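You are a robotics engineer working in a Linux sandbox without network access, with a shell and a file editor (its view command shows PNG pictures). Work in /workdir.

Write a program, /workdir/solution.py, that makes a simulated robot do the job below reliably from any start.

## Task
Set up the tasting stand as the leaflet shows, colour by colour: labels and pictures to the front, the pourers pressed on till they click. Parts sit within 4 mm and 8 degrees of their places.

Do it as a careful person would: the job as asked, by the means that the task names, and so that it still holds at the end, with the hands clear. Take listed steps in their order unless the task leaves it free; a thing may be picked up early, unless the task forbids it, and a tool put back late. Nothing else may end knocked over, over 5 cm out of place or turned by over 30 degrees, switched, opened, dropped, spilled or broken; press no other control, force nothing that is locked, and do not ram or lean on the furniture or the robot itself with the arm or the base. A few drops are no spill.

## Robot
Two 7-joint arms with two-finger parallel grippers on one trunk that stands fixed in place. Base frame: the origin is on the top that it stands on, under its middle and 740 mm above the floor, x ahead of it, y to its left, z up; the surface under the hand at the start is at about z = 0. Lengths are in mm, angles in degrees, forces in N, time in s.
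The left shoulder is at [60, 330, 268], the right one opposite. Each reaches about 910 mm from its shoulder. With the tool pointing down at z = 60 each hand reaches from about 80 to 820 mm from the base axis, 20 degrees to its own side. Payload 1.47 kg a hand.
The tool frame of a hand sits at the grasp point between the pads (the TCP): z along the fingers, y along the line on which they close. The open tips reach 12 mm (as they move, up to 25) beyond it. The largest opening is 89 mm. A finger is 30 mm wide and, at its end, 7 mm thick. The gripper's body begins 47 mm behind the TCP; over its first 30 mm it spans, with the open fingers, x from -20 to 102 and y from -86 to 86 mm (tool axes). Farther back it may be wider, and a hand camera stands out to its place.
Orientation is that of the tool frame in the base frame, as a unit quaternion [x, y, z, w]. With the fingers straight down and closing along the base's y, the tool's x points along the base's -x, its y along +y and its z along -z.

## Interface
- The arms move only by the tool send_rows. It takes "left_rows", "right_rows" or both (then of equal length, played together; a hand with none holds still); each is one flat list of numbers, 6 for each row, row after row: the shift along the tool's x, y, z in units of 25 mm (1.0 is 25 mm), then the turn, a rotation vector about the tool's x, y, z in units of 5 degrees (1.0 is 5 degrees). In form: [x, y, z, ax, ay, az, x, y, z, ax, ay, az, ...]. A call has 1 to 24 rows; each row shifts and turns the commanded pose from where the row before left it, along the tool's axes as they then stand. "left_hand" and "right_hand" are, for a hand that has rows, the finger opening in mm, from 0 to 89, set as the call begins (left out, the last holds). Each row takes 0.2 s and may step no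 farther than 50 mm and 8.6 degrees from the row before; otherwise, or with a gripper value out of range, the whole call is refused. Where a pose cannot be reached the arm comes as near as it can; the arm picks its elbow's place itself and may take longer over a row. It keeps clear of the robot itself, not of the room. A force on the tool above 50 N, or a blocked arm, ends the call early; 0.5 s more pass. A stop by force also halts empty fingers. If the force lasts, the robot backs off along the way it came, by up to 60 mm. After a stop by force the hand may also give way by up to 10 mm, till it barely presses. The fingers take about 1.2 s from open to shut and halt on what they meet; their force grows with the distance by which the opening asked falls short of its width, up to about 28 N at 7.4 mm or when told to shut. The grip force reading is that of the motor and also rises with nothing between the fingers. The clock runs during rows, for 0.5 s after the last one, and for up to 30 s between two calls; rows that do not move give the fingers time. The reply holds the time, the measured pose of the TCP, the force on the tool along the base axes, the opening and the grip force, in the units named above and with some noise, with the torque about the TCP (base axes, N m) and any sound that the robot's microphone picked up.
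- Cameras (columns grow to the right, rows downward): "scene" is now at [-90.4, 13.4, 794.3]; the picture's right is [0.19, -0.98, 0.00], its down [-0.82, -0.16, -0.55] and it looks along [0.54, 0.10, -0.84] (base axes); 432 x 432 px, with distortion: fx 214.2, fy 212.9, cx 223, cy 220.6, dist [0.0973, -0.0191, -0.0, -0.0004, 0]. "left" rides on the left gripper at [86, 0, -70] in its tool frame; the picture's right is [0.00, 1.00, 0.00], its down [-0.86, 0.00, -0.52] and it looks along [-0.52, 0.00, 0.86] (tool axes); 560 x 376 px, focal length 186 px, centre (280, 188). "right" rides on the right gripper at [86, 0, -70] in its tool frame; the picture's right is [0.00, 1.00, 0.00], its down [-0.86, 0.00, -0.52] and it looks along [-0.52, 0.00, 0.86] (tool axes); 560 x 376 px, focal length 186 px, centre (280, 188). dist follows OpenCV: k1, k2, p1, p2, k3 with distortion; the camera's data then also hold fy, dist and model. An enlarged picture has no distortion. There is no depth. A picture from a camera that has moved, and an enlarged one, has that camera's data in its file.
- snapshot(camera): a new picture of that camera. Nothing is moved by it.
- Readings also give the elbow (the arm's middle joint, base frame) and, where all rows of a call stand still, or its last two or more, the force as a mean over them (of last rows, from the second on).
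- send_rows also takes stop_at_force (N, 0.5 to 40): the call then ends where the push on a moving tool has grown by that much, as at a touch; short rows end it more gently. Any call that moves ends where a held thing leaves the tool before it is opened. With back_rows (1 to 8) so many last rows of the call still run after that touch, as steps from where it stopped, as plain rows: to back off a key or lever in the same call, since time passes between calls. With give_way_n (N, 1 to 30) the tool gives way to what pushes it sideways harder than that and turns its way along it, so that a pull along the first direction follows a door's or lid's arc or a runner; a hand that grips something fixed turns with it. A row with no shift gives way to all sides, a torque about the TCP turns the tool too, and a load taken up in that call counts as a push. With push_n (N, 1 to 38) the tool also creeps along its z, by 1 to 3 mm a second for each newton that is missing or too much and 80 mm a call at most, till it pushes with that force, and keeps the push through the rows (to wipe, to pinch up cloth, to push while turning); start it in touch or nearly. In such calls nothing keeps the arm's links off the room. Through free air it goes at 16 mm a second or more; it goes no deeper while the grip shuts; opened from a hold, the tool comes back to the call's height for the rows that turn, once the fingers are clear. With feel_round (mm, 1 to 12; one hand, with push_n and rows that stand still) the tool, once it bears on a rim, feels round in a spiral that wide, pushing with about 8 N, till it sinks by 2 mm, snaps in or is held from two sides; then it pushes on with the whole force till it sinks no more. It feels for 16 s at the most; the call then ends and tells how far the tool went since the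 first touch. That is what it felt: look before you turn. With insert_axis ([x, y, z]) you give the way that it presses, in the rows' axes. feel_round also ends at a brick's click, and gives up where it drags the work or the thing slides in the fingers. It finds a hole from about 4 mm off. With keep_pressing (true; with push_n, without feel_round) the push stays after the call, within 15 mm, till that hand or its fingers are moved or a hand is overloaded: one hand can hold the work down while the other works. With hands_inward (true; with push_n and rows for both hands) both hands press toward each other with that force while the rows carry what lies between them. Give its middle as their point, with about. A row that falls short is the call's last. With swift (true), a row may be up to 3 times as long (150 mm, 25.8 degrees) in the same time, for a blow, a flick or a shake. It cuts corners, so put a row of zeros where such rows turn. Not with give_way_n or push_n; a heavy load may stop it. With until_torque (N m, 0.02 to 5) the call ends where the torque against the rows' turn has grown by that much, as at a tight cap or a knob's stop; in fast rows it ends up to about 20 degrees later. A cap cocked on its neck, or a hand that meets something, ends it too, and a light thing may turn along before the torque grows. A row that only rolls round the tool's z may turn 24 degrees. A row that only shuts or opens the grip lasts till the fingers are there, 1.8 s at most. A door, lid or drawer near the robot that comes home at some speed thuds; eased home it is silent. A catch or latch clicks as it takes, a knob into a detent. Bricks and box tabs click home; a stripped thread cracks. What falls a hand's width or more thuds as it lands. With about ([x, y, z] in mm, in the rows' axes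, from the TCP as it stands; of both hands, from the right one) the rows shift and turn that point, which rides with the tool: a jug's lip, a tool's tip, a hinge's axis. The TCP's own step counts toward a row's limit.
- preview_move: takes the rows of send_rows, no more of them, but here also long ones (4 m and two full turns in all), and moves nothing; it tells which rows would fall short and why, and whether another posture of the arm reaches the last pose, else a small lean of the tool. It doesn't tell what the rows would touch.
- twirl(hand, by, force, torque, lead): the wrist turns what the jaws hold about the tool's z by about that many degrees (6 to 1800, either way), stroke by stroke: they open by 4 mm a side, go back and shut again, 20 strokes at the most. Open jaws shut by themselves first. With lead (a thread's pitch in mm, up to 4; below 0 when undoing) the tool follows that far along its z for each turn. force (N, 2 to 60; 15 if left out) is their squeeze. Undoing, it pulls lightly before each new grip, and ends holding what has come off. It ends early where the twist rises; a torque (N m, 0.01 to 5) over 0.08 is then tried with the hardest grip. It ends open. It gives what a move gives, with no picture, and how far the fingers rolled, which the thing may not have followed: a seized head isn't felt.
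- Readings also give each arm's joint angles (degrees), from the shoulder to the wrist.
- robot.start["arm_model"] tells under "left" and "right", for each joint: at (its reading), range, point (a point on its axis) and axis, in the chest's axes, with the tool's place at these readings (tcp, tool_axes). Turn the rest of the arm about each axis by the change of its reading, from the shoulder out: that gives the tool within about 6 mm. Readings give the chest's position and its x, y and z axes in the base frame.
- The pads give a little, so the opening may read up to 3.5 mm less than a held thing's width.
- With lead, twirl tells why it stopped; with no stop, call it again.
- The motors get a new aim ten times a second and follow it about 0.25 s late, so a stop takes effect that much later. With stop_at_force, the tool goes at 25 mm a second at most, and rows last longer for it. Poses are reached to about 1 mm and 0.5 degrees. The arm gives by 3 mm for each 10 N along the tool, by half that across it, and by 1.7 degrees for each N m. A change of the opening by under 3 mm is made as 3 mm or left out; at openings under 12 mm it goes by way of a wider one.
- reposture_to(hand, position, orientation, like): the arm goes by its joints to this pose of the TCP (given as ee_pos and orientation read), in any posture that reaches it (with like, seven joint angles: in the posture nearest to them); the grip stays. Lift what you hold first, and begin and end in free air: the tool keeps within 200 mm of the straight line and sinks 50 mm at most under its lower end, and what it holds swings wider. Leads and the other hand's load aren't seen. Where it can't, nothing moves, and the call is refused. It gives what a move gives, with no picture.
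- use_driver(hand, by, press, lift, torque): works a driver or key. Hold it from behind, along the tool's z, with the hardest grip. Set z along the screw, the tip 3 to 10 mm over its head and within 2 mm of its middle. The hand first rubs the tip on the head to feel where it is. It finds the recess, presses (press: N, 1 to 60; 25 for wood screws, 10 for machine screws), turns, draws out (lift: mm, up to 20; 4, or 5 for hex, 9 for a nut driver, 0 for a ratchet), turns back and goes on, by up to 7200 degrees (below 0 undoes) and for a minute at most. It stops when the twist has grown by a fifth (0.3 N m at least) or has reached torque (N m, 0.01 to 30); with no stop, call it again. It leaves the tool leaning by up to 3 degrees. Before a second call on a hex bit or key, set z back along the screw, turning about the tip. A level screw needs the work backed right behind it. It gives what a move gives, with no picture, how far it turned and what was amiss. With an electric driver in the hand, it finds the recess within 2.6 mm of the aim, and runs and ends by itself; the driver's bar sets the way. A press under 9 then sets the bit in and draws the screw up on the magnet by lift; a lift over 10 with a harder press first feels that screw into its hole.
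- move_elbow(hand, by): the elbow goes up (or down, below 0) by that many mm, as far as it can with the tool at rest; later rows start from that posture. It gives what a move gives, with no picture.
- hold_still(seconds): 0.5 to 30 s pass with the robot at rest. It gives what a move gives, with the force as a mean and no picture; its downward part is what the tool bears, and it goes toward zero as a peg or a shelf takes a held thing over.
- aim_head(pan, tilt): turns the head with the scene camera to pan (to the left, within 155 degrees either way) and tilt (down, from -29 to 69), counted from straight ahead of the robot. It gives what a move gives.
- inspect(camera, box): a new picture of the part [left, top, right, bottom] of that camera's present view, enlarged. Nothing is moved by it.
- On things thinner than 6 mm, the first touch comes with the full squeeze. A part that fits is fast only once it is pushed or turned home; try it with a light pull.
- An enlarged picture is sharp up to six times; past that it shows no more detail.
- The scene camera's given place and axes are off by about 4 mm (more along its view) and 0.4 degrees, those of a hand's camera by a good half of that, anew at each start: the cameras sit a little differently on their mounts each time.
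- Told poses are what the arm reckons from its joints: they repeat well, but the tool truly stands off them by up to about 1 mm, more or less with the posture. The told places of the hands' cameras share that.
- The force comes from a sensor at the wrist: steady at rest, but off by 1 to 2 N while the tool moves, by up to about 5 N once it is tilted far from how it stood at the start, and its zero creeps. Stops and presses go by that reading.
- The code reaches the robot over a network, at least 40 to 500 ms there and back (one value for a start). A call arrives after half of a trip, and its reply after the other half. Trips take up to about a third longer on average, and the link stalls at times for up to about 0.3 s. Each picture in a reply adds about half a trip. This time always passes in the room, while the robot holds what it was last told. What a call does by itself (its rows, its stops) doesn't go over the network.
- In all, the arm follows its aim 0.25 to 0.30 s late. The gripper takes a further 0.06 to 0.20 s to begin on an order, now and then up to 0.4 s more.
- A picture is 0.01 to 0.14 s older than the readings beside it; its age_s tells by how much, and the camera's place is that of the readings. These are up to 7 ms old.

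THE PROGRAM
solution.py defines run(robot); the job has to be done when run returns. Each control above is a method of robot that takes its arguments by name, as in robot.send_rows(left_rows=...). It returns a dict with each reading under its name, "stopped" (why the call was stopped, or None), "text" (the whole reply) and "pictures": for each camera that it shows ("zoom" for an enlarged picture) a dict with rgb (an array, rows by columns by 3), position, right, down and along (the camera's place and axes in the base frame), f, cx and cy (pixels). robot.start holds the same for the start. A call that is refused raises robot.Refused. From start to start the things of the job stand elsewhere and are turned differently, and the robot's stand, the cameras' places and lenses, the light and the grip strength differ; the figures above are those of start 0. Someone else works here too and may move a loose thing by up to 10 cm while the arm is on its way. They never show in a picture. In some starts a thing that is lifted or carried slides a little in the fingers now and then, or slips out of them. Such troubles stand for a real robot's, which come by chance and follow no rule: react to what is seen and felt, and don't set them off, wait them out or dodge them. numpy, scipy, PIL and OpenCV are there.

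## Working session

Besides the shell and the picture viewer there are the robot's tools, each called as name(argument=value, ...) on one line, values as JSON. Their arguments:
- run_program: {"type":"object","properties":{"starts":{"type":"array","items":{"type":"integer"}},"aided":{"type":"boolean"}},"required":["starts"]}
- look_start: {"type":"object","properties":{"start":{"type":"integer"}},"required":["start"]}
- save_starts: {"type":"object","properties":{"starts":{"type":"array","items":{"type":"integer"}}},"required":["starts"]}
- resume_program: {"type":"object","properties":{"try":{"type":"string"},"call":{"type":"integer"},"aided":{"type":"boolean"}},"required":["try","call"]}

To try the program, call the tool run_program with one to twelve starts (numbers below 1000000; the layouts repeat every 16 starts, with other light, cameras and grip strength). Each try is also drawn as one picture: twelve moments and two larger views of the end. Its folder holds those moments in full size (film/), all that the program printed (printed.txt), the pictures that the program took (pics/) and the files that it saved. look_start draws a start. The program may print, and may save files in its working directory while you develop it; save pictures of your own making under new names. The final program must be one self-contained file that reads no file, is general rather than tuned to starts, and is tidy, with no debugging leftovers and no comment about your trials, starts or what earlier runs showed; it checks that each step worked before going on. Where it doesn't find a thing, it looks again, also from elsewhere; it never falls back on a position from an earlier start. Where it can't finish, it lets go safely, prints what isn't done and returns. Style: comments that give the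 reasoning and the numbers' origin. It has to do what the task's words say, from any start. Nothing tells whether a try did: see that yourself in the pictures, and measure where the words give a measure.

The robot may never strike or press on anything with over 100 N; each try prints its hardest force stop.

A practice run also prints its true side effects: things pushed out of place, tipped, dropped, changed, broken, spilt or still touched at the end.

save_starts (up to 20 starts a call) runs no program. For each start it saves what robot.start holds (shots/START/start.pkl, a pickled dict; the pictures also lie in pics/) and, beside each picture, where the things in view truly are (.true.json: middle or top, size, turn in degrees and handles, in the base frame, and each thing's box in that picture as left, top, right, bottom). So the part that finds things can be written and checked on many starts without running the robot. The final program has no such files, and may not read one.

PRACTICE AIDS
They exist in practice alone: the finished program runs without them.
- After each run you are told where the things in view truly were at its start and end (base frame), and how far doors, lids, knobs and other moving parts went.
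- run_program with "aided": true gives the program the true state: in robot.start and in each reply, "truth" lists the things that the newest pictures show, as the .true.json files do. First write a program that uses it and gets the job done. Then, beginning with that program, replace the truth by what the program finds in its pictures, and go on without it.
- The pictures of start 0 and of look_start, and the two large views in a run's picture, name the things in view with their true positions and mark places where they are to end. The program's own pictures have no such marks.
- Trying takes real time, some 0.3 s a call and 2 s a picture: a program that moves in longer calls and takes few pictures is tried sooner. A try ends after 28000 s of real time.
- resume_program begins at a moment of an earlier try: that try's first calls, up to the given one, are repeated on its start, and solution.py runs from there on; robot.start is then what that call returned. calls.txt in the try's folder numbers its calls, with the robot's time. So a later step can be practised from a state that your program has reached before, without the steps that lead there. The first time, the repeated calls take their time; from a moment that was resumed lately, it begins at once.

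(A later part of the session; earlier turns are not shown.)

```bash
cd /workdir && cat src/f_plan.py src/g_body.py
```

```text
# ------------------------------------------------------------------- planning a transfer

PAD_HALF, PAD_LENGTH = 15, 36
RELEASE = 9         # the fingers open by this much to let go
HOVER = 65          # a part is brought to this height over its goal, and looked at there
BUDGET = 14         # a plain transfer costs about 1.5; one dearer than this is not tried
Transfer = namedtuple("Transfer", "cost arm grasp width opening rise posture goal")


@functools.cache
def grasp_families(kind):
    """All ways to pinch a kind of part, as (tool poses in the part's axes, prices, width).

    The grasps of one family differ only by a small shift, so the arm reaches all or none.
    A grasp is cheap where the pads cover much of the part, in their middle and near its own.
    """
    part = kind("", np.eye(4))
    families = []
    for grip in kind.grips:
        tip = fingertip(grip.width)
        face = grid(np.arange(-grip.half, grip.half + 1), [0], np.arange(grip.bottom, grip.top + 1))
        x, z = grid(range(-16, 17, 2), np.linspace(grip.bottom - 6, grip.top + 4, 19)).T
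        for tilt in (0, *np.outer((8, 16, *range(30, 151, 15)), (1, -1)).ravel()):
            tools = shift(x, 0, z) @ spin("y", 180 + tilt) @ shift(z=-tip)
            on_pad = carry(inverse(tools), face) - (0, 0, tip - PAD_LENGTH / 2)
            inset = ((PAD_HALF, PAD_LENGTH / 2) - np.abs(on_pad[..., ::2])).min(2)
            weights = ((inset - 1.5) / 3).clip(0, 1)        # the pads' edges are rounded
            weights /= weights.sum(1, keepdims=True) + 1e-9
            middles = weights @ face
            extent = np.sqrt(12 * (weights * length(face - middles[:, None]) ** 2).sum(1)).clip(1)
            lever = length(carry(grip.frames[0], middles) - (0, 0, kind.skin_top / 2))
            prices = (grip.price + 10 / extent + (lever / extent / 2) ** 2
                      + (6 / inset.max(1).clip(1)) ** 2
                      + ((weights * on_pad[..., 0]).sum(1) / 14) ** 2)
            good = (extent > 6) & (inset.max(1) > 5)
            for opening, gap in ((grip.width, -1.5), (FULL_OPEN, 6)):
                good &= gap_of_balls(part.solids(), grip.frames[0] @ tools, hand_balls(opening)) > gap
            for stretch in np.unique((z - z.min()) // 40):
                members = np.flatnonzero(good & ((z - z.min()) // 40 == stretch))
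                if len(members):
                    families += [(frame @ tools[members], prices[members], grip.width)
                                 for frame in grip.frames]
    return families


def raised(tools, height):
    """Tool poses moved upward, in the plane in which the fingers pass a part."""
    closing = tools[..., :3, 1]
    return shift(*(height * unit((0, 0, 1) - closing * closing[..., 2:])).T) @ tools


def slant_price(part, tool):
    """A price for a leaning hand, a camera on its low side, and fingers that close off level."""
    return (((180 - lean(tool)) / 55) ** 2 + max(-tool[2, 0], 0)
            + (tool[2, 1] / (0.25 if part.symmetry else 0.4)) ** 2)


def repeat_price(part, tool):
    """A price for being within 45 degrees and mm of a pick that has failed."""
    return sum(4 * max(1 - length(untwist(inverse(pick) @ tool)) / 45, 0) for pick in part.bad_picks)


def nearby(solids, places):
    """The solids that a hand at one of these places could meet."""
    return [solid for solid in solids if distance([solid], places).min() < 260] or solids[:1]


def hand_gap(solids, tools, opening):
    """The hand's clearance on its way down to each of these poses."""
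    return np.min([gap_of_balls(solids, raised(tools, height), hand_balls(opening))
                   for height in (0, 30, 70)], 0)


def tightness(gaps):
    """A price for coming close. Poses are known to about 1 mm, and 9 mm is ample."""
    return np.where(gaps > 0.8, 4 * (1 - gaps / 9).clip(0) ** 2 + 0.2 * (1 - gaps / 30).clip(0), np.inf)


def best_place(arm, obstacles, tools, hand, prices):
    """Of many places for the tool, the number of the cheapest in reach, and its cost."""
    # A hand that leans toward its shoulder is the likeliest to get there.
    outward = (tools[:, :3, 2] * unit(tools[:, :3, 3] - arm.shoulder))[:, :2].sum(1)
    prices = prices + 0.5 * (outward.max() - outward)
    best = None, np.inf
    for number in np.argsort(prices)[:30]:
        if prices[number] + 0.5 >= best[1]:
            break
        cost = arm.reach(obstacles, [raised(tools[number], HOVER), tools[number]], hand)[1] / 2
        if prices[number] + cost < best[1]:
            best = number, prices[number] + cost
    return best


def plan_transfer(body, part, goals, goal_prices, budget=BUDGET):
    """The cheapest way for one hand to bring a part to one of these goals, or None."""
    ground, things = body.world.ground(), body.world.things([part]) + KEEP_OFF
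    round_part, round_goals = nearby(things, part.middle), nearby(things, goals[:, :3, 3])
    obstacles = {arm: body.obstacles(arm, [part]) for arm in body.arms}
    families = [(grasps, prices + slant_price(part, part.pose @ grasps[0])
                 + slant_price(part, goals[0] @ grasps[0])
                 + repeat_price(part, part.pose @ grasps[0]), width)
                for grasps, prices, width in grasp_families(type(part))]
    top = np.concatenate(part.pieces(0))[:, 2].max()
    best = Transfer(budget, *[None] * 7)
    for grasps, prices, width in sorted(families, key=lambda family: family[1].min()):
        if prices.min() + 0.7 > best.cost:      # the arm's postures cost about that at least
            break
        # The tips come forward as the fingers shut, and must still clear the ground then.
        clear = np.min([gap_of_balls(ground, pose @ grasps, hand_balls(width))
                        for pose in (part.pose, goals[0])], 0) > 1.5
        if not clear.any():
            continue
        grasps, margins = grasps[clear], (9, 6, 4, 2.5)
        prices = prices[clear] + [
            tightness(hand_gap(round_part, part.pose @ grasps, width + 2 * margin))
            + tightness(np.array(margin)) for margin in margins]
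        on_stand = tightness(gap_of_balls([body.world.stand_solid()], goals[0] @ grasps,
                                          hand_balls(width)))
        margin, member = np.unravel_index((prices + on_stand).argmin(), prices.shape)
        price, grasp, opening = prices[margin, member], grasps[member], width + 2 * margins[margin]
        if price + 0.7 > best.cost:
            continue
        pick, places = part.pose @ grasp, goals @ grasp
        # The part may lie nearer to the robot than the hand is let come.
        hand = np.r_[hand_balls(opening), part.balls(inverse(grasp)) - (0, 0, 0, 22)]
        rise = max(top + 25 - carry(pick, hand_balls(width)[:8, :3])[:, 2].min(), 50)
        place_prices = goal_prices + tightness(hand_gap(round_goals, places, width + RELEASE))
        for arm in body.arms:
            posture, cost = arm.reach(obstacles[arm], [raised(pick, rise), pick], hand)
            cost = price + cost / 2 + 0.3 * (arm is not body.working)
            if cost < best.cost:
                number, more = best_place(arm, obstacles[arm], places, hand, place_prices)
                if cost + more < best.cost:
                    best = Transfer(cost + more, arm, grasp, width, opening, rise, posture,
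                                    goals[number])
    return best if best.arm else None


def bare_goals(world, part, tip):
    """Poses for a part, tipped that way, on a few bare spots, and their prices."""
    depth, width = TABLE_SIZE
    spots = carry(world.room, grid(range(110 - depth, -150, 15), range(150, width - 110, 15), [0]))
    gaps = distance(world.things([part]) + FEET, spots + (0, 0, BOARD_TOP + 5))
    # A hand can lean every way at about 470 mm from its shoulder.
    reaches = np.abs(np.array([length(spots - foot[:3, 3] * (1, 1, 0)) for foot, _, _ in FEET]) - 470)
    prices = (3 * (1 - gaps / 95).clip(0) ** 2 + (reaches.min(0) / 200) ** 2
              + length(spots - part.middle) / 800)
    turns = spin("z", np.arange(0, 360, 30)) @ tip @ shift(z=-part.height / 2)
    footprint = np.concatenate([corners(solid) for solid in part.solids(12, np.eye(4))])
    goals, goal_prices = [], []
    for number in np.argsort(prices):
        if len(goals) == 6:
            break
        if gaps[number] < part.height / 2 + 5 and lean(tip) > 20 or gaps[number] < 40:
            continue
        # A board does as well as the table, but not its edge.
        poses = shift(*spots[number]) @ turns
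        poses = poses[np.ptp(world.floor(carry(poses, footprint)), axis=1) == 0]
        if len(poses) >= len(turns) / 2:
            goals.append(part.lowered(poses, world.floor))
            goal_prices += [prices[number]] * len(poses)
            gaps[length(spots - spots[number]) < 100] = 0
    if not goals:
        raise Setback("there is no bare spot on the table")
    return np.concatenate(goals), np.array(goal_prices)


def plan_standing_up(body, part, budget):
    return plan_transfer(body, part, *bare_goals(body.world, part, np.eye(4)), budget)


def plan_laying_out(body, part, budget):
    """A transfer that lays a part down where, and turned so that, it is easy to stand up."""
    flat = abs(part.pose[2, 1]) > 0.7 and isinstance(part, Tile)
    goals, prices = bare_goals(body.world, part, part.rests[int(flat)])
    # That takes a hand which leans toward the part's top, and so can turn it up by 90 degrees.
    middles = carry(goals, [(0, 0, part.height / 2)])[:, 0] + (0, 0, 20)
    tools = shift(*middles.T) @ spin("z", heading(goals[:, :, 2])) @ spin("y", 30) @ spin("x", 180)
    obstacles, hand = {arm: body.obstacles(arm, [part]) for arm in body.arms}, hand_balls(FULL_OPEN)
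    prices += tightness(hand_gap(body.world.things([part]), tools, FULL_OPEN))
    prices += [min(arm.reach(obstacles[arm], [tool], hand)[1] for arm in body.arms) / 2
               for tool in tools]
    return plan_transfer(body, part, goals, prices, budget)


# ------------------------------------------------------------------- the robot as a whole

class Body:
    """Both arms with their cameras. One works at a time; the other waits out of the way."""

    def __init__(self, robot, world):
        self.link, self.world = Link(robot), world
        self.arms = [Arm(self.link, "left"), Arm(self.link, "right")]
        self.cameras = {arm: Camera(arm) for arm in self.arms}
        self.working = None

    def other(self, arm):
        return self.arms[arm is self.arms[0]]

    def either(self, first):
        return [first, self.other(first)]

    def rest_posture(self, arm):
        """Raised over its own shoulder, turned as far as the furniture asks for."""
        postures = grid(range(-10, 91, 20), (-8, 8), [0], [42], [0], [65], [0])
        postures[:, 6] = np.clip(arm.joints[6], -90, 90)
        gaps = arm.travel_gap(Obstacles(self.world.solids(), TRUNK), postures)
        return postures[np.argmax(gaps.clip(None, 40) - 0.05 * np.abs(postures[:, 0]))]

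    def obstacles(self, arm, without=()):
        other = self.other(arm)
        posture = other.joints if self.working is arm else self.rest_posture(other)
        return Obstacles(self.world.solids(without=(arm.load, *without)), other.solids(posture))

    def rest(self, arm):
        other = self.other(arm)
        arm.travel(Obstacles(self.world.solids(), other.solids(other.joints)), self.rest_posture(arm))

    def withdraw(self):
        """Takes the hands clear of the work."""
        if self.working:
            self.working.rise()
            self.rest(self.working)

    def travel(self, arm, posture):
        if self.working is not arm:
            self.rest(self.other(arm))
            self.working = arm
        arm.travel(self.obstacles(arm), posture)

    def aim(self, arms, target, eyes, prices):
        """Points a camera at the target from the cheapest eye in reach, and returns it.

        The arms are given in the order of preference.
        """
        away = eyes - target
        facing = (shift(*eyes.T) @ spin("z", bearing(away[:, 1], away[:, 0]))
                  @ spin("y", 180 + bearing(length(away[:, :2]), away[:, 2])))
        # The fingers fill the picture's lower part, so the target goes above its middle.
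        rolls = spin("z", np.arange(0, 360, 30)) @ spin("x", -14) @ inverse(CAMERA_MOUNT)
        tools = (facing[:, None] @ rolls).reshape(-1, 4, 4)
        prices = np.repeat(prices, len(rolls)) + ((180 - lean(tools)) / 75) ** 2
        order = np.argsort(prices)[:600]
        offers = []
        for arm in arms:
            obstacles, hand = self.obstacles(arm), arm.hand(FULL_OPEN)
            # Fingers that are half shut reach 12 mm farther.
            clear = gap_of_balls(obstacles.things + FEET, tools[order], hand) > TRAVEL_GAP + 12
            best, own = np.inf, []
            for i in order[clear][:150]:
                if prices[i] > best:
                    break
                posture, cost = arm.reach(obstacles, tools[i:i + 1], hand)
                if cost < np.inf:
                    best = min(best, prices[i] + cost)
                    own.append((prices[i] + cost + 2 * arms.index(arm), arm, posture))
            offers += sorted(own, key=lambda offer: offer[0])[:3]
            if best < 3:
                break
        for _, arm, posture in sorted(offers, key=lambda offer: offer[0]):
            try:
                self.travel(arm, posture)
            except NoWay as setback:
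                log(setback)
                continue
            return self.cameras[arm]
        raise NoWay("no camera can be brought to look there")

    def look_from(self, arms, target, direction, slope, reach):
        """Aims from about that compass direction, slope and distance, with a free sight."""
        changes = grid(range(-180, 180, 20), (-24, -12, 0, 12, 24), (1, 1.25, 1.6))
        slopes = (slope + changes[:, 1]).clip(20, 88)
        rays = spin("z", direction + changes[:, 0]) @ spin("y", -slopes)
        eyes = target + rays[:, :3, 0] * reach * changes[:, 2:]
        prices = (changes[:, 0] / 40) ** 2 + (changes[:, 1] / 18) ** 2 + 3 * (changes[:, 2] - 1)
        itself = [part for part in self.world.known() if length(part.middle - target) < 15]
        sight = target + (eyes - target)[:, None] * np.linspace(0.15, 0.9, 14)[:, None]
        prices += 3 * (1 - distance(self.world.solids(itself), sight).min(1) / 20).clip(0, 1.5)
        return self.aim(arms, target, eyes, prices)
```

```bash
cd /workdir && cat src/h_look.py src/i_hand.py
```

```text
# ------------------------------------------------------------------------------ looking

STAND_FIT = 0.55    # the stand's edges are crisper: they fit by about 0.8
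PRINTED = 0.045     # print_on gives 0.056 and more for a label, 0.036 at most for a plain face
BLANK = 0.027       # below this there is surely no print
# From where the table is looked over: a place on it, compass direction and slope.
SURVEY = {"left": ((-480, 900, 180, 66), (-250, 880, -90, 75), (-550, 880, -90, 75),
                   (-560, 940, 90, 75), (-330, 940, 90, 75)),
          "right": ((-400, 300, -90, 75), (-480, 400, 180, 66), (-250, 380, 90, 75),
                    (-550, 380, 90, 75))}


class Lookout:
    """Finds things with the hand cameras, and keeps the world up to date."""

    def __init__(self, body):
        self.body, self.world = body, body.world

    def tour(self, arms, stops):
        """Yields the camera at each stop (target, direction, slope, distance) that is in reach."""
        for stop in stops:
            try:
                yield self.body.look_from(arms, *stop)
            except NoWay:
                continue
            except Setback as setback:
                print(setback)

    def find_surroundings(self):
        """Finds the walls first, so that the arms can keep clear of them."""
        world, body = self.world, self.body
        views = []
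        for arm, camera in body.cameras.items():
            views.append(View(camera, body.link.readings["pictures"][arm.side]))
            camera.learn_cast(views[-1:])
        world.leaflet, _ = find_leaflet(views)
        # The easel stands against the back wall; that does as the room for a look at the wall.
        world.room, world.doubt = world.leaflet @ spin("z", 90) @ shift(103, -575), 50
        for arms, along in ((body.arms[::-1], 350), (body.arms, 720)):
            eye, target = carry(world.room, [(-450, along, 440), (-100, along, 100)])
            eyes = eye + grid((-50, 0, 50), (-120, -50, 0, 50, 120), (0, 50, 120))
            for arm in arms:
                body.working = arm      # so that the other stays put while the walls are in doubt
                with contextlib.suppress(NoWay):
                    camera = body.aim([arm], target, eyes, length(eyes - eye) / 60)
                    views.append(View(camera, camera.snapshot()))
                    break
        body.working = None
        world.room, _ = find_room(views, world.room)
        world.room, world.doubt = fit_room(views, world)[0], 20
        log('room', xyy(world.room), 'guess', xyy(world.leaflet @ spin("z", 90) @ shift(103, -575)))

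    def look_over_table(self, arm, turn=0):
        room = self.world.room
        stops = [(carry(room, [(x, y, 0)])[0], heading(room[:, 0]) + direction + turn, slope, 430)
                 for x, y, direction, slope in SURVEY[arm.side]]
        return [camera.wide_view() for camera in self.tour(self.body.either(arm), stops)]

    def look_round(self, place):
        """Wide views of a place on the table from three sides."""
        arm = self.body.working
        turn = heading(arm.shoulder - place) + RANDOM.uniform(-20, 20)
        stops = [(place * (1, 1, 0), turn + side, 64, 330) for side in (110, 0, -110)]
        return [camera.wide_view() for camera in self.tour(self.body.either(arm), stops)]

    def calibrate(self, arm, views):
        """Learns how a camera sits on its hand, from views of the stand from several sides."""
        world, camera = self.world, self.body.cameras[arm]
        middle = carry(world.stand, [(0, 0, STAND_TOP)])[0]
        stops = [(middle, heading(arm.shoulder - middle) + turn, slope, 200)
                 for turn, slope in ((70, 60), (-70, 60), (180, 75))]
        views = [view for view in views if view.camera is camera]
        views += [camera.close_view(corners(world.stand_solid())) for _ in self.tour([arm], stops)]
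        world.stand, _ = fit_stand(views, world.stand, world.screens()[1:], (6, 4, 3), [camera])

    def survey(self):
        """Finds the stand, the boards and the parts."""
        world, body = self.world, self.body
        views, cameras = [], list(body.cameras.values())
        for turn in (0, 45):
            views += [view for arm in body.arms for view in self.look_over_table(arm, turn)]
            for camera in cameras:
                camera.seat = np.eye(4)
                camera.learn_cast([view for view in views if view.camera is camera])
            world.room, world.doubt = fit_room(views, world)[0], 8
            world.stand, _ = find_stand(views, world.room)
            world.stand, share = fit_stand(views, world.stand, (), (12, 8, 5, 4), cameras)
            log('survey stand', round(share, 2), 'room', xyy(world.room))
            if share > STAND_FIT:
                break
        else:
            raise Setback("the stand was not found")
        world.columns = read_columns(views, world.stand)
        world.boards = find_boards(views, world.room)
        find_parts(views, world, FAINT)
        tiles = np.reshape([part.middle for part in world.loose() if isinstance(part, Tile)], (-1, 3))
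        racks = np.array([board @ spin("z", turn) for board in world.boards for turn in (0, 180)])
        off_rails = length(carry(inverse(racks), tiles)[..., :2] - RAILS.mean(0)).sum(1)
        world.rack, world.surveyed = racks[off_rails.argmin()], True
        for arm in body.arms[::-1]:
            self.calibrate(arm, views)

    def gone(self, views):
        """The parts whose colour these views don't show where they were."""
        shares = {part: colour_share(part, views, self.world) for part in self.world.known()}
        log('gone', sorted((round(float(s), 2), str(p)) for p, s in shares.items() if s == s)[:3], sum(s == s for s in shares.values()))
        return [part for part, share in shares.items() if share < 0.08]

    def glance(self, camera):
        """Makes sure that the loose things round the hand are still where they were."""
        gone = [part for part in self.gone([View(camera, camera.snapshot())]) if not part.column]
        if gone:
            raise Setback("; ".join(str(part.lose("has been moved")) for part in gone))

    def take_stock(self, views):
        """Finds the stand and the missing parts anew, as far as these views show them."""
        world = self.world
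        top = carry(world.stand, grid(COLUMNS, (SLOT_Y, POCKET_Y), [STAND_TOP]))
        on_stand = [view for view in views if view.sees(top, ()).mean() > 0.7]
        if on_stand:
            _, before = fit_stand(on_stand, world.stand, world.screens()[1:])
            log('stock stand', round(before, 2))
            if before < STAND_FIT:
                pose, share = fit_stand(on_stand, find_stand(views, world.room)[0], (), (12, 8, 5, 3))
                if share > before + 0.1:
                    world.move_stand(pose)
        for part in self.gone(views):
            if not part.column:
                print(part.lose("has been moved"))
        find_parts(views, world, SURE)

    def search(self, wanted):
        """Looks for missing parts where they were last; for the wanted one all over the table."""
        views = []
        for part in self.world.parts:
            place, part.last_place = part.last_place, None
            if part.pose is None and place is not None:
                self.take_stock(views := self.look_round(place))
        for arm in self.body.either(self.body.working):
            if wanted.pose is None:
                views += self.look_over_table(arm, RANDOM.uniform(-60, 60))
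                self.take_stock(views)
        if wanted.pose is None:
            find_parts(views, self.world, FAINT)
        if wanted.pose is None:
            self.world.unsure = True    # the bottles hide much, so the next look is at the stand
            raise Setback(f"the {wanted} was not found")

    def close_views(self, part, arm, directions, slope):
        stops = [(part.middle, direction, slope, 130 + 0.6 * part.height)
                 for direction in directions]
        return [camera.close_view(np.concatenate(part.pieces(22)))
                for camera in self.tour(self.body.either(arm), stops)]

    def study(self, part, arm):
        """Finds a part's exact pose, and its front, from two opposite sides."""
        world = self.world
        sides = heading(part.pose[:, 2]) + np.array([90, -90])
        if part.upright:        # over a corner, so that two faces show each time
            sides = heading(part.pose[:, 1]) + 40 + np.arange(0, 360, part.symmetry or 10)
        side = sides[np.abs(wrap(sides - heading(arm.shoulder - part.middle) - 90)).argmin()]
        # After a failure the view is varied, since glare may have spoilt it.
        aside, steeper = min(part.failures, 2) * RANDOM.uniform((-12, -3), (12, 6))
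        views = self.close_views(part, arm, (side + aside, side + aside + 180),
                                 (50 if part.upright else 58) + steeper)
        pose, merit = locate(part, views, world)
        log('study', part, round(merit, 2), part.debug)
        if merit < GOOD_FIT:
            world.mirages.append((part.kind, part.middle))
            raise part.lose("is not where it was")
        part.pose = pose
        if part.label is not None:
            self.find_front(part, arm, views)
        return views

    def find_front(self, part, arm, views):
        """Turns the part's pose till its -y side is the printed one, the right way up."""
        screens = self.world.screens([part])
        poses = part.pose @ spin("z", np.arange(0, 360, part.symmetry))
        untried = list(range(len(poses)))
        while True:
            prints = np.array([print_on(part.label, pose, views, screens) for pose in poses])
            log('prints', prints.round(3))
            if (prints > PRINTED).any():
                break
            if not part.upright:    # it may lie on its front; that shows once it stands
                return
            if not untried:
                raise Setback(f"the front of the {part} doesn't show")
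            side = max(untried, key=lambda side: np.nan_to_num(prints[side], nan=1))
            untried.remove(side)
            views += self.close_views(part, arm, [heading(-poses[side][:, 1])], 42)
        front = poses[np.nanargmax(prints)]
        if isinstance(part, Tile):
            log('header', print_on(part.header, front, views, screens))
            blank = print_on(part.header, front, views, screens) < BLANK
            part.pose = front @ shift(z=part.height) @ spin("y", 180) if blank else front
        elif part.upright:
            part.pose = front

    def inspect(self):
        """Looks at the stand from the front. What looks wrong from all sides is loose again."""
        world, doubted = self.world, []
        unproved = sorted((part for part in world.parts if part.column),
                          key=lambda part: world.columns[part.column])
        for aside, slope in ((0, 50), (0, 50), (25, 40), (-25, 40), (0, 70)):
            if not unproved:
                break
            first = unproved[0].middle
            parts = [part for part in unproved if length((part.middle - first)[:2]) < 139]
            points = np.concatenate([piece for part in parts for piece in part.pieces(10)])
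            stop = points.mean(0), heading(-world.stand[:, 1]) + aside, slope, 250
            for camera in self.tour(self.body.either(self.body.working), [stop]):
                views = [camera.close_view(points)]
                for part in parts:
                    if self.looks_right(part, views):
                        unproved.remove(part)
                    elif not np.isnan(colour_share(part, views, world)):
                        doubted.append(part)
        log('unseen', *unproved)
        for part in unproved:
            if part in doubted:
                print(f"the {part} doesn't look right in its seat")
                part.column = None

    def looks_right(self, part, views):
        pose, merit = confirm(part, views, self.world)
        if merit: log('inspect', part, round(merit, 2))
        if part.symmetry and print_on(part.label, pose, views, self.world.screens([part])) < BLANK:
            return False
        return merit > GOOD_FIT


# ----------------------------------------------------------------------------- handling

TOUCH = 4           # the force reading wavers by 1 to 2 N while the tool moves
LIGHT_PINCH = 6     # an empty pourer gives by so much under about 2 N
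HARDEST_PRESS = 40  # push fits take up to 35 N, and the robot stops itself at 50


def press(arm):
    """Pushes straight down, harder step by step, and eases off. Tells whether it clicked."""
    start, clicks = arm.tool, arm.link.clicks
    unloaded, asked = arm.reading("force")[2], np.zeros(6)
    # The arm gives by about 0.55 mm a newton, so a step adds under 4 N. It also bends aside
    # under the load, and each step takes that back. A hand that sinks far is sliding off.
    for _ in range(20):
        sunk, push = start[2, 3] - arm.tool[2, 3], arm.reading("force")[2] - unloaded
        if arm.link.clicks > clicks or push > HARDEST_PRESS or sunk > 6:
            break
        step = untwist(inverse(arm.tool) @ shift(z=-sunk - 2) @ start)
        asked += step
        if arm.send([step])["stopped"]:     # the robot has then backed off by itself
            return arm.link.clicks > clicks
    arm.send([(untwist(inverse(start) @ arm.tool) - asked) / 4] * 4)
    return arm.link.clicks > clicks


def press_home(body, pourer):
    """Presses a pourer that sits on its bottle, with the fingertips beside its spout."""
    opening, shoulder = 16, 22
    tools = pourer.pose @ ALL_ROUND @ shift(z=shoulder + fingertip(opening)) @ spin("y", 180)
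    prices = tightness(hand_gap(body.world.things([pourer]), tools, opening))
    for arm in body.either(body.working):
        obstacles, hand = body.obstacles(arm), hand_balls(opening)
        number, _ = best_place(arm, obstacles, tools, hand, prices)
        if number is not None:
            way = [raised(tools[number], HOVER), tools[number]]
            arm.set_fingers(opening)
            body.travel(arm, arm.reach(obstacles, way, hand)[0])
            arm.slide(raised(way[1], 10), step=5, stop_at_force=TOUCH)
            arm.slide(raised(way[1], -5), step=1.5, stop_at_force=TOUCH)
            pourer.clicked = press(arm)
            arm.slide(way[0], step=15, opening=opening + 6)
            return


class Handling:
    """One transfer of a part by one hand, from the grasp to the release."""

    def __init__(self, lookout, part, plan):
        self.lookout, self.body, self.world = lookout, lookout.body, lookout.world
        self.part, self.plan, self.origin = part, plan, part.pose
        self.arm, self.camera = plan.arm, self.body.cameras[plan.arm]
        self.firm = True    # whether the part is held with the full squeeze

    def view_of_part(self):
        return self.camera.close_view(np.concatenate(self.part.pieces(14)))

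    def take(self, views):
        """Looks once more from just above the part, then grasps and lifts it."""
        part, plan, arm = self.part, self.plan, self.arm
        screens = self.world.screens([part])
        arm.set_fingers(plan.opening)
        self.body.travel(arm, plan.posture)
        self.lookout.glance(self.camera)
        view = self.view_of_part()
        pose, share = fit_part(part, [view], part.pose, screens, (2, 2, 0.5, 0, 0, 2), (4, 2))
        log('hover', round(share, 2), untwist(inverse(part.pose) @ pose).round(1))
        if share < 0.8 * GOOD_FIT or length(pose[:3, 3] - part.pose[:3, 3]) > 3:
            raise part.lose("has been moved")
        views = [view] + [other for other in views if other.camera is self.camera]
        freedom = (1, 1, 0.5, 0, 0, 2) if part.upright else (1, 1, 1, 2, 2, 2)
        part.pose, _ = fit_part(part, views, part.pose, screens, freedom, (2, 2))
        pick = part.pose @ plan.grasp
        arm.slide(raised(pick, plan.rise - 15), step=8, rest=2)
        arm.slide(pick, step=5, stop_at_force=2 * TOUCH)
        if length(arm.tool[:3, 3] - pick[:3, 3]) > 3:
            raise Setback(f"the fingers were held up on their way to the {part}")
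        self.pinch()
        # Shutting has squared the part up between the pads; its other errors remain.
        error = untwist(inverse(arm.tool) @ pick) * (1, 0, 1, 0, 1, 0)
        arm.load, arm.hold = part, twist(error) @ inverse(plan.grasp)
        if not self.holds() or arm.opening > plan.width + 2.5:
            self.let_go()
            raise part.lose("was not between the fingers")
        arm.slide(raised(arm.tool, plan.rise), step=12)
        self.check_held()

    def pinch(self):
        """A pourer is hollow rubber: with no peg or neck in it, a full squeeze flattens it."""
        arm, width = self.arm, self.plan.width
        if isinstance(self.part, Pourer):
            arm.set_fingers(width - LIGHT_PINCH)
            self.firm = arm.reading("finger_force") > 7
        if self.firm:
            arm.set_fingers(max(width - 9, 0))      # the full squeeze takes 7.4 mm

    def holds(self):
        """The pads give by up to 3.5 mm, and empty fingers at rest read up to 0.3 N."""
        if not self.firm:
            return self.arm.reading("finger_force") > 0.6
        return self.arm.opening > max(self.plan.width - 5.5, 2)

    def check_held(self):
        part, arm = self.part, self.arm
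        part.pose = arm.tool @ arm.hold
        if not self.holds():
            arm.load = None
            raise part.lose("has slipped out of the fingers")

    def look_in_hand(self):
        """Notes where the part has got to, if it has slid down or tilted between the pads."""
        part, arm = self.part, self.arm
        self.check_held()
        part.pose = find_in_hand(part, self.view_of_part(), arm.tool)
        arm.hold = inverse(arm.tool) @ part.pose

    def bring(self, goal):
        """Carries the part to just above a goal."""
        arm = self.arm
        place = goal @ inverse(arm.hold)
        way = [raised(place, HOVER), place]
        posture, cost = arm.reach(self.body.obstacles(arm), way, arm.hand())
        if cost == np.inf:
            raise NoWay(f"the place for the {self.part} is out of reach")
        self.body.travel(arm, posture)
        self.check_held()

    def lower(self, goal, depth):
        """Lowers the part till it touches; the last so many mm of its way are narrow."""
        arm = self.arm
        arm.slide(raised(goal @ inverse(arm.hold), depth + 22), step=5, stop_at_force=TOUCH)
        self.look_in_hand()
        place = goal @ inverse(arm.hold)
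        arm.slide(raised(place, depth + 6), step=4, rest=2, stop_at_force=TOUCH)
        arm.slide(raised(place, -4), step=1.5, stop_at_force=TOUCH)
        self.check_held()

    def let_go(self):
        part, arm = self.part, self.arm
        part.pose, arm.load = arm.tool @ arm.hold, None
        arm.set_fingers(min(self.plan.width + RELEASE, self.plan.opening))
        arm.slide(raised(arm.tool, HOVER + 15), step=15)

    def set_down(self, goal):
        self.bring(goal)
        self.lower(goal, 4)
        log('short', round(self.part.pose[2, 3] - goal[2, 3], 1))
        if self.part.pose[2, 3] - goal[2, 3] > 8:
            raise Setback(f"the {self.part} came down on something")
        self.let_go()

    def sight_seat(self, colour):
        """The goal in a column's seat, as the hand's camera sees it from just above."""
        world, part = self.world, self.part
        turn = spin("z", heading(self.plan.goal[:, 0]) - heading(world.stand[:, 0]))
        round_seat = carry(self.plan.goal, oblong(85, 70, STAND_TOP - part.seat[1]))
        pose, share = fit_stand([self.camera.close_view(round_seat)], world.stand, world.screens()[1:])
        log('stand', round(share, 2), untwist(inverse(world.stand) @ pose).round(1))
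        if share < STAND_FIT:
            world.unsure = True
            raise Setback("the stand is not where it was")
        world.move_stand(pose)
        goal = world.seat(part, colour) @ (np.eye(4) if part.symmetry else turn)
        if isinstance(part, Pourer):
            bottle = world.seated(Bottle, colour)
            pose, share = fit_part(bottle, [self.camera.close_view(bottle.pieces(15)[1])],
                                   bottle.pose, world.screens([bottle]), (1.5, 1.5, 0, 0, 0, 2), (3, 2))
            log('neck', round(share, 2), untwist(inverse(bottle.pose) @ pose).round(1))
            if share < SURE:
                bottle.column = None
                raise Setback(f"the {bottle} no longer stands right")
            goal[:2, 3] = pose[:2, 3]
        return goal

    def is_down(self, goal):
        """Whether the part is on its seat's floor. It may seem high for having slid in the grip."""
        part = self.part
        if part.pose[2, 3] - goal[2, 3] > part.proud:
            self.look_in_hand()
        log('short', round(part.pose[2, 3] - goal[2, 3], 1))
        return part.pose[2, 3] - goal[2, 3] <= part.proud

    def set_in(self, colour):
        """Puts the part into its seat in that colour's column, and looks whether it is there."""
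        world, part, arm = self.world, self.part, self.arm
        clicks = arm.link.clicks
        self.bring(self.plan.goal)
        for _ in range(3):
            goal = self.sight_seat(colour)
            self.lower(goal, part.depth)
            if self.is_down(goal):
                break
            reply = arm.send(np.zeros((2, 6)), push_n=10, feel_round=4, insert_axis=(-arm.tool[2, :3]).tolist())
            log('felt', [l for l in reply['text'].split('\n') if not l.startswith(('left', 'right', 'chest', 'head ', 'clock'))])
            self.check_held()
            if self.is_down(goal):
                break
            arm.slide(raised(goal @ inverse(arm.hold), HOVER), step=8)
            self.check_held()
        else:
            raise Setback(f"the {part} doesn't go into its seat")
        if isinstance(part, Pourer):
            part.clicked = arm.link.clicks > clicks or (self.firm and press(arm))
        self.let_go()
        part.pose, share = fit_part(part, [self.view_of_part()], goal, world.screens([part]),
                                    (2, 2, 1, 0, 0, 3), (3, 2))
        log('placed', round(share, 2), untwist(inverse(goal) @ part.pose).round(1))
        if share < GOOD_FIT:
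            part.pose = goal
            raise Setback(f"the {part} doesn't show in its seat")

    def back_out(self):
        """Frees the hand after a setback. What it still holds goes back where it came from."""
        part, arm = self.part, self.arm
        for way_out in (lambda: self.set_down(self.origin), self.set_down_here):
            try:
                arm.rise()
                if arm.load:
                    self.check_held()
                    way_out()
                break
            except Setback as setback:
                print(setback)
        # A part that has slipped out right over its goal has most likely dropped into it.
        if part.pose is None and length(part.last_place[:2] - self.plan.goal[:2, 3]) < 6:
            part.pose = self.plan.goal

    def set_down_here(self):
        arm = self.arm
        arm.slide(shift(z=-arm.tool[2, 3]) @ arm.tool, step=5, stop_at_force=TOUCH)
        self.let_go()
        print(self.part.lose("had to be let go"))
```

```bash
cd /workdir && cat src/j_job.py dev0.py dev1.py
```

```text
# ------------------------------------------------------------------------------ the job

STEPS = (Bottle, Pourer, Cup, Tile)     # in the leaflet's order
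MOST_ATTEMPTS = 10      # for one part; a lying one takes up to three if all goes well


class Job:
    def __init__(self, robot):
        self.world = World()
        self.world.parts = [kind("black" if kind is Pourer else colour)
                            for kind in STEPS for colour in COLOURS]
        self.body = Body(robot, self.world)
        self.lookout = Lookout(self.body)

    def plan(self, part, to_seat):
        """The next transfer for a part (None if no hand gets at it), and whether it seats it.

        A detour over a bare spot is taken if it is cheaper with what then remains to do:
        seating a part that stands costs about 2, standing one up from a good place about 4.
        """
        body, best, seats_it, total = self.body, None, False, BUDGET + 6
        # Of lying parts only a cup goes straight in. The front of a bottle or tile isn't known
        # for sure, and a pourer that is held from the side tilts and jams on the neck.
        if to_seat and (part.upright or isinstance(part, Cup)):
            goals = self.world.seat(part, self.world.free_columns(part)[0]) @ ALL_ROUND
            goals = goals[:1] if part.symmetry else goals
            if plan := plan_transfer(body, part, goals, np.zeros(len(goals))):
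                best, seats_it, total = plan, True, plan.cost
        for planner, remains in ((plan_standing_up, 2), (plan_laying_out, 6)):
            if best and (part.upright or part.laid_out):    # no second detour
                break
            if total - remains > 1 and (plan := planner(body, part, min(total - remains, BUDGET))):
                best, seats_it, total = plan, False, plan.cost + remains
        return best, seats_it

    def settle_in(self, part):
        """Counts a part as seated if it already stands in its seat the right way round."""
        colour = self.world.column_under(part)
        turn = wrap(heading(part.pose[:, 0]) - heading(self.world.stand[:, 0]))
        if colour not in self.world.free_columns(part) or (part.symmetry and abs(turn) > 8):
            return False
        if isinstance(part, Pourer) and not part.clicked:
            press_home(self.body, part)
            if not part.clicked:
                raise Setback(f"the {part} has not clicked")
        part.column = colour
        return True

    def advance(self, part, to_seat):
        """Takes a part once: into its seat if it can, else to where it is easier to take."""
        # The camera of the hand that will take it shares that arm's errors.
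        plan, _ = self.plan(part, to_seat)
        views = self.lookout.study(part, plan.arm if plan else self.body.working)
        if self.settle_in(part):
            return
        plan, seats_it = self.plan(part, to_seat)
        part.hemmed_in = plan is None
        if part.hemmed_in:
            raise Setback(f"no hand can get at the {part}")
        handling = Handling(self.lookout, part, plan)
        try:
            handling.take(views)
            if seats_it:
                handling.set_in(self.world.free_columns(part)[0])
            else:
                handling.set_down(plan.goal)
                part.laid_out = not part.upright
        except Setback:
            part.bad_picks.append(handling.origin @ plan.grasp)
            handling.back_out()
            raise
        self.settle_in(part)

    def in_the_way(self, part):
        """A loose part that has to be set aside before this one can be seated, or None."""
        world = self.world
        others = [other for other in world.loose() if other.attempts < MOST_ATTEMPTS
                  and other.failures <= part.failures + 1]
        # What lies on the stand or against it blocks a seat, or is walled in as the stand fills.
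        for other in others:
            outline = np.concatenate(other.pieces(0))
            gap = distance([world.stand_solid()], outline).min()
            if gap < (2 if other.upright else 25):
                return other
        near = [other for other in others
                if other is not part and length(other.middle - part.middle) < 110]
        if part.hemmed_in and near:
            part.hemmed_in = False
            return min(near, key=lambda other: length(other.middle - part.middle))
        return None

    def attempt(self, part):
        """Brings a part one move nearer to its seat, or clears the way for that."""
        world, lookout = self.world, self.lookout
        moved = part
        try:
            if world.unsure:
                world.unsure = False
                lookout.take_stock(lookout.look_round(world.stand[:3, 3]))
            lookout.search(part)
            moved = self.in_the_way(part) or part
            self.advance(moved, to_seat=moved is part)
        except Setback as setback:
            print(setback)
            moved.failures += 1
        moved.attempts += 1

    def next_part(self):
        """The part whose turn it is. Within a step, those that stand go first and make room."""
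        waiting = [part for part in self.world.parts if not part.column
                   and part.attempts < MOST_ATTEMPTS and self.world.free_columns(part)]
        return min(waiting, default=None, key=lambda part: (
            STEPS.index(type(part)), part.failures, part.pose is None or not part.upright))

    def work(self):
        self.lookout.find_surroundings()
        self.lookout.survey()
        while part := self.next_part():
            self.attempt(part)
            if type(self.next_part()) is not type(part):    # a step is done: check it
                self.lookout.inspect()


def run(robot):
    job = Job(robot)
    for stage in (job.work, job.body.withdraw):
        try:
            stage()
        except Setback as setback:
            print(setback)
    undone = [str(part) for part in job.world.parts if not part.column]
    print("Not done: " + ", ".join(undone) if undone else "The tasting stand is set up.")

import pickle, os, time
def xyy(T): return [round(float(x),1) for x in (T[0,3],T[1,3],bearing(T[1,0],T[0,0]))]
TRUTH={}; TAG=['']; NV=[0]
LOG=open('log.txt','w')
def log(*a): print(*a,file=LOG,flush=True)
_call=Link.call; NC=[0]
def call(self,control,**a):
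    try: r=_call(self,control,**a)
    except Setback as e: log('REFUSED',e,a.get('hand'),np.round(a.get('like',0))); raise
    NC[0]+=1
    for t in (r.get('truth') or []):
        k=t['name']
        if 'pourer' in k and 'board' not in k:
            same=[n for n in TRUTH if n.startswith('black pourer') and length(np.array(TRUTH[n]['centre'])-t['centre'])<8]
            k=same[0] if same else k+str(len(TRUTH))
        TRUTH[k]=t
    if control in('send_rows','reposture_to'):
        h=a.get('hand') or ('left' if 'left_rows' in a else 'right')
        log(NC[0],round(r['clock'],1),control,h,r[h+'_ee_pos'],'F',r[h+'_force'],'w',r[h+'_grip_width'],r[h+'_finger_force'],np.round(r[h+'_joint angles']).astype(int).tolist(),
            ('dq %.0f'%(dq:=np.abs(np.array(a['like'])-r[h+'_joint angles']).max())+(' STRAY %s'%np.round(a['like']) if dq>20 else '')) if 'like' in a else {k:v for k,v in a.items() if 'rows' not in k},r['stopped'] or '')
    return r
Link.call=call
_vi=View.__init__
os.makedirs('views',exist_ok=True)
def vi(self,camera,picture):
    _vi(self,camera,picture); NV[0]+=1; self.number=NV[0]
    rd={k:v for k,v in camera.arm.link.readings.items() if k not in('pictures','arm_model','truth')}
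    pickle.dump(dict(side=camera.arm.side,picture={**picture,'rgb':cv2.imencode('.png',picture['rgb'])[1]},readings=rd,tag=TAG[0],truth=dict(TRUTH),seat=camera.seat,cast=camera.cast,call=NC[0]),open('views/%03d.pkl'%NV[0],'wb'))
    log('view',NV[0],TAG[0])
View.__init__=vi
def true_part(t):
    n=t['name']; cls={'bottle':Bottle,'cup':Cup,'pourer':Pourer,'tile':Tile}.get(n.split()[-1])
    if cls: return cls(n.split()[0],shift(*t['centre'])@spin('z',t['yaw'])@spin('y',t.get('tilt',0) or 0)@shift(z=-cls.height/2))
def flat(t): return shift(*t['centre'][:2])@spin('z',t['yaw'])
def truth_near(p):
    c=[t for t in NOW if t['name'].startswith(p.colour) and t['name'].endswith(p.kind)]
    t=min(c,key=lambda t:length(p.middle-t['centre'])) if c else None
    return None if t and p.kind=='pourer' and length(p.middle-t['centre'])>40 else t
NOW=[]
np.set_printoptions(suppress=True)
_call1=Link.call
def call1(self,control,**a):
    r=_call1(self,control,**a)
    if r.get('truth'): NOW[:]=r['truth']
    for l in r.get('text','').split('\n'):
        if l.startswith('heard'): log('   >>',l[:200],'Fz',max(r['left_force'][2],r['right_force'][2]))
    return r
Link.call=call1
_slide=Arm.slide
def slide(self,goal,*a,**k):
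    r=_slide(self,goal,*a,**k); log('      off',(self.tool[:3,3]-goal[:3,3]).round(1)); return r
Arm.slide=slide
_print=print
def print(*a,**k):
    _print(*a,**k)
    if 'file' not in k: log('PRINT',*a)
def vs(p):
    t=truth_near(p) if p.pose is not None else None
    return 'err %s tilt %d/%d yaw %.0f/%.0f'%((p.middle-t['centre']).round(1),lean(p.pose),t['tilt'],xyy(p.pose)[2],t['yaw']) if t else ''
def wrapm(cls,name,before=None,after=None):
    f=getattr(cls,name)
    def g(self,*a,**k):
        old=TAG[0]; TAG[0]=name+' '+' '.join(str(x) for x in (*a,getattr(self,'part',0)) if isinstance(x,Part))
        if before: before(self,*a)
        try: r=f(self,*a,**k)
        finally: TAG[0]=old
        if after: after(self,r,*a)
        return r
    setattr(cls,name,g)
def state(job):
    w=job.world
    return dict(readings={k:v for k,v in job.body.link.readings.items() if k not in('pictures','arm_model','truth')},world={k:v for k,v in w.__dict__.items() if k!='parts'},parts=[(type(p).__name__,p.__dict__) for p in w.parts],cams=[(c.seat,c.cast) for c in job.body.cameras.values()],working=job.body.working and job.body.working.side)
def save_state(job,*a): pickle.dump(state(job),open('views/state%04d.pk'%NC[0],'wb'))
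def plan_str(part,plan):
    g=plan.grasp; return '%s cost %.1f w %d open %d tilt %.0f tcp %s goal %s lean %d'%(plan.arm.side,plan.cost,plan.width,plan.opening,180-lean(g),g[:3,3].round(),plan.goal[:3,3].round(),lean(plan.goal))
for n in('find_surroundings','look_over_table','look_round','calibrate','glance','inspect'): wrapm(Lookout,n)
wrapm(Lookout,'take_stock',save_state,lambda j,r,v:log('stock: missing',[str(p) for p in j.world.parts if p.pose is None]))
wrapm(Job,'advance',lambda j,p:(save_state(j),log('=== advance',p,'call',NC[0],'view',NV[0]+1,'cpu %d'%time.process_time())))
wrapm(Lookout,'study',None,lambda j,r,p,a:log('  studied',vs(p)))
wrapm(Handling,'take',lambda h,v:(save_state(h),log('  plan',plan_str(h.part,h.plan))))
wrapm(Handling,'look_in_hand',None,lambda h,r:log('  held',vs(h.part)))
wrapm(Handling,'set_in',None,lambda h,r,c:log('  set',vs(h.part)))
wrapm(Handling,'back_out',lambda h:log('BACK OUT'))
wrapm(Lookout,'survey',None,lambda j,r:(save_state(j),log('found',[round(float(p.debug[0]),2) if p.pose is not None else None for p in j.world.parts])))
```

run_program(starts=[5,3,6,9], aided=true)

```text
start 5: the program ran to its end; ended at 1234 s after 774 calls; force stops 0; side effects: none; picture: runs/028_start5/film.png
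truly, at the start (base frame, mm): tasting stand middle [315.0, 91.0, 19.0], turned 34.0 degrees; yellow sample bottle middle [637.0, 452.0, 18.0], turned -4.0 degrees; yellow liqueur cup middle [376.0, 359.0, 34.0], turned 52.0 degrees; orange sample bottle middle [351.0, 244.0, 46.0], turned 6.0 degrees; orange picture tile middle [292.0, -194.0, 30.0], turned -96.0 degrees; green sample bottle middle [533.0, 368.0, 72.0], turned -170.0 degrees; green liqueur cup middle [367.0, 450.0, 34.0], turned 29.0 degrees; blue sample bottle middle [483.0, 201.0, 18.0], turned 95.0 degrees; blue liqueur cup middle [219.0, 451.0, 18.0], turned -38.0 degrees; blue picture tile middle [283.0, -283.0, 30.0], turned -96.0 degrees; black pourer middle [432.0, -207.0, 36.0], turned -96.0 degrees; black pourer middle [423.0, -297.0, 36.0], turned -96.0 degrees; black pourer middle [349.0, -220.0, 23.0], turned -48.0 degrees; black pourer middle [353.0, -290.0, 36.0], turned -96.0 degrees; leaflet middle [618.0, 51.0, 133.0], turned -93.0 degrees; pourer board middle [328.0, -242.0, 10.0], turned -96.0 degrees
truly, at the end (base frame, mm): tasting stand middle [315.0, 91.0, 19.0], turned 34.0 degrees; yellow sample bottle middle [199.0, 75.0, 77.0], turned 34.0 degrees; yellow liqueur cup middle [232.0, 26.0, 55.0], turned -109.0 degrees; yellow picture tile middle [265.0, -22.0, 47.0], turned 34.0 degrees; orange sample bottle middle [256.0, 116.0, 77.0], turned 33.0 degrees; orange liqueur cup middle [289.0, 66.0, 55.0], turned -23.0 degrees; orange picture tile middle [323.0, 18.0, 47.0], turned 35.0 degrees; green sample bottle middle [314.0, 155.0, 77.0], turned 34.0 degrees; green liqueur cup middle [348.0, 106.0, 55.0], turned -79.0 degrees; green picture tile middle [379.0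, 58.0, 47.0], turned 34.0 degrees; blue sample bottle middle [373.0, 194.0, 77.0], turned 34.0 degrees; blue liqueur cup middle [405.0, 143.0, 55.0], turned -93.0 degrees; blue picture tile middle [438.0, 96.0, 47.0], turned 34.0 degrees; black pourer middle [314.0, 155.0, 153.0], turned 15.0 degrees; black pourer middle [199.0, 75.0, 153.0], turned -66.0 degrees; black pourer middle [373.0, 194.0, 153.0], turned -40.0 degrees
The tasting stand is set up.

start 3: the program ran to its end; ended at 1300 s after 753 calls; force stops 0; side effects: none; picture: runs/028_start3/film.png
truly, at the start (base frame, mm): tasting stand middle [336.0, 45.0, 19.0], turned -78.0 degrees; yellow sample bottle middle [356.0, 526.0, 18.0], turned 175.0 degrees; yellow liqueur cup middle [362.0, 361.0, 34.0], turned -147.0 degrees; yellow picture tile middle [216.0, -267.0, 30.0], turned -108.0 degrees; orange sample bottle middle [563.0, 417.0, 72.0], turned 33.0 degrees; orange liqueur cup middle [241.0, 337.0, 18.0], turned 85.0 degrees; orange picture tile middle [311.0, -203.0, 30.0], turned -108.0 degrees; green sample bottle middle [468.0, 304.0, 72.0], turned -91.0 degrees; green liqueur cup middle [396.0, 431.0, 34.0], turned -88.0 degrees; green picture tile middle [245.0, -181.0, 30.0], turned -108.0 degrees; blue sample bottle middle [665.0, 271.0, 18.0], turned 169.0 degrees; blue liqueur cup middle [342.0, 263.0, 34.0], turned 11.0 degrees; blue picture tile middle [283.0, -289.0, 30.0], turned -108.0 degrees; black pourer middle [444.0, -248.0, 36.0], turned -108.0 degrees; black pourer middle [415.0, -333.0, 36.0], turned -108.0 degrees; black pourer middle [398.0, -238.0, 23.0], turned 45.0 degrees
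truly, at the end (base frame, mm): tasting stand middle [336.0, 45.0, 19.0], turned -78.0 degrees; yellow sample bottle middle [368.0, 159.0, 77.0], turned -78.0 degrees; yellow liqueur cup middle [308.0, 147.0, 55.0], turned 150.0 degrees; yellow picture tile middle [252.0, 135.0, 47.0], turned -78.0 degrees; orange sample bottle middle [381.0, 91.0, 77.0], turned -76.0 degrees; orange liqueur cup middle [323.0, 78.0, 55.0], turned -147.0 degrees; orange picture tile middle [266.0, 67.0, 47.0], turned -78.0 degrees; green sample bottle middle [397.0, 21.0, 77.0], turned -78.0 degrees; green liqueur cup middle [337.0, 10.0, 55.0], turned 6.0 degrees; green picture tile middle [281.0, -3.0, 47.0], turned -78.0 degrees; blue sample bottle middle [412.0, -46.0, 77.0], turned -79.0 degrees; blue liqueur cup middle [352.0, -60.0, 55.0], turned -107.0 degrees; blue picture tile middle [295.0, -71.0, 47.0], turned -78.0 degrees; black pourer middle [368.0, 159.0, 153.0], turned -130.0 degrees; black pourer middle [397.0, 21.0, 153.0], turned -85.0 degrees; black pourer middle [412.0, -46.0, 153.0], turned 149.0 degrees
The tasting stand is set up.

start 6: the program ran to its end; ended at 1450 s after 869 calls; force stops 0; side effects: none; picture: runs/028_start6/film.png
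truly, at the start (base frame, mm): tasting stand middle [261.0, 117.0, 19.0], turned -65.0 degrees; yellow sample bottle middle [319.0, 469.0, 72.0], turned -85.0 degrees; yellow liqueur cup middle [265.0, 332.0, 34.0], turned -158.0 degrees; yellow picture tile middle [165.0, -227.0, 30.0], turned -94.0 degrees; orange sample bottle middle [373.0, 616.0, 18.0], turned -77.0 degrees; orange liqueur cup middle [203.0, 357.0, 34.0], turned -3.0 degrees; orange picture tile middle [241.0, -143.0, 30.0], turned -94.0 degrees; green sample bottle middle [336.0, 364.0, 72.0], turned -86.0 degrees; green liqueur cup middle [372.0, 470.0, 34.0], turned -174.0 degrees; green picture tile middle [172.0, -138.0, 30.0], turned -94.0 degrees; blue sample bottle middle [522.0, 411.0, 18.0], turned -85.0 degrees; blue picture tile middle [235.0, -232.0, 30.0], turned -94.0 degrees; black pourer middle [364.0, -170.0, 23.0], turned 135.0 degrees; black pourer middle [375.0, -243.0, 36.0], turned -94.0 degrees; black pourer middle [294.0, -163.0, 23.0], turned -43.0 degrees; black pourer middle [305.0, -238.0, 36.0], turned -94.0 degrees
truly, at the end (base frame, mm): tasting stand middle [261.0, 117.0, 19.0], turned -65.0 degrees; yellow sample bottle middle [268.0, 234.0, 77.0], turned -64.0 degrees; yellow liqueur cup middle [214.0, 209.0, 55.0], turned 132.0 degrees; yellow picture tile middle [159.0, 185.0, 47.0], turned -65.0 degrees; orange sample bottle middle [297.0, 170.0, 77.0], turned -65.0 degrees; orange liqueur cup middle [241.0, 146.0, 55.0], turned -79.0 degrees; orange picture tile middle [188.0, 121.0, 47.0], turned -65.0 degrees; green sample bottle middle [325.0, 108.0, 77.0], turned -66.0 degrees; green liqueur cup middle [271.0, 81.0, 55.0], turned 25.0 degrees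; green picture tile middle [217.0, 58.0, 47.0], turned -65.0 degrees; blue sample bottle middle [353.0, 44.0, 77.0], turned -65.0 degrees; blue liqueur cup middle [301.0, 19.0, 55.0], turned -65.0 degrees; blue picture tile middle [247.0, -6.0, 47.0], turned -65.0 degrees; black pourer middle [268.0, 234.0, 153.0], turned -85.0 degrees; black pourer middle [325.0, 108.0, 153.0], turned 4.0 degrees; black pourer middle [353.0, 44.0, 153.0], turned -141.0 degrees
the black pourer is not where it was
the blue cup has been moved
the right arm does not follow its way
The tasting stand is set up.

start 9: the program ran to its end; ended at 1187 s after 744 calls; force stops 0; side effects: none; picture: runs/028_start9/film.png
truly, at the start (base frame, mm): tasting stand middle [372.0, 2.0, 19.0], turned 87.0 degrees; yellow sample bottle middle [684.0, 290.0, 18.0], turned -97.0 degrees; yellow liqueur cup middle [489.0, 376.0, 34.0], turned -9.0 degrees; yellow picture tile middle [164.0, -273.0, 30.0], turned -101.0 degrees; orange sample bottle middle [611.0, 450.0, 18.0], turned -111.0 degrees; orange liqueur cup middle [313.0, 191.0, 18.0], turned 172.0 degrees; orange picture tile middle [249.0, -198.0, 30.0], turned -101.0 degrees; green sample bottle middle [507.0, 306.0, 72.0], turned -46.0 degrees; green liqueur cup middle [424.0, 378.0, 34.0], turned -135.0 degrees; green picture tile middle [181.0, -184.0, 30.0], turned -101.0 degrees; blue sample bottle middle [513.0, 118.0, 18.0], turned -5.0 degrees; blue liqueur cup middle [414.0, 238.0, 34.0], turned -122.0 degrees; blue picture tile middle [232.0, -286.0, 30.0], turned -101.0 degrees; black pourer middle [387.0, -224.0, 36.0], turned -101.0 degrees; black pourer middle [370.0, -312.0, 36.0], turned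 -101.0 degrees; black pourer middle [303.0, -186.0, 23.0], turned -2.0 degrees
truly, at the end (base frame, mm): tasting stand middle [372.0, 2.0, 19.0], turned 87.0 degrees; yellow sample bottle middle [313.0, -101.0, 77.0], turned 88.0 degrees; yellow liqueur cup middle [374.0, -103.0, 55.0], turned 45.0 degrees; yellow picture tile middle [431.0, -107.0, 47.0], turned 87.0 degrees; orange sample bottle middle [317.0, -31.0, 77.0], turned 86.0 degrees; orange liqueur cup middle [376.0, -35.0, 55.0], turned -168.0 degrees; orange picture tile middle [436.0, -37.0, 47.0], turned 87.0 degrees; green sample bottle middle [322.0, 38.0, 77.0], turned 87.0 degrees; green liqueur cup middle [381.0, 37.0, 55.0], turned 31.0 degrees; green picture tile middle [438.0, 34.0, 47.0], turned 87.0 degrees; blue sample bottle middle [325.0, 110.0, 77.0], turned 87.0 degrees; blue liqueur cup middle [385.0, 107.0, 55.0], turned -109.0 degrees; blue picture tile middle [443.0, 103.0, 47.0], turned 87.0 degrees; black pourer middle [317.0, -31.0, 153.0], turned 173.0 degrees; black pourer middle [322.0, 38.0, 153.0], turned -133.0 degrees; black pourer middle [325.0, 110.0, 153.0], turned 101.0 degrees
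The tasting stand is set up.
```

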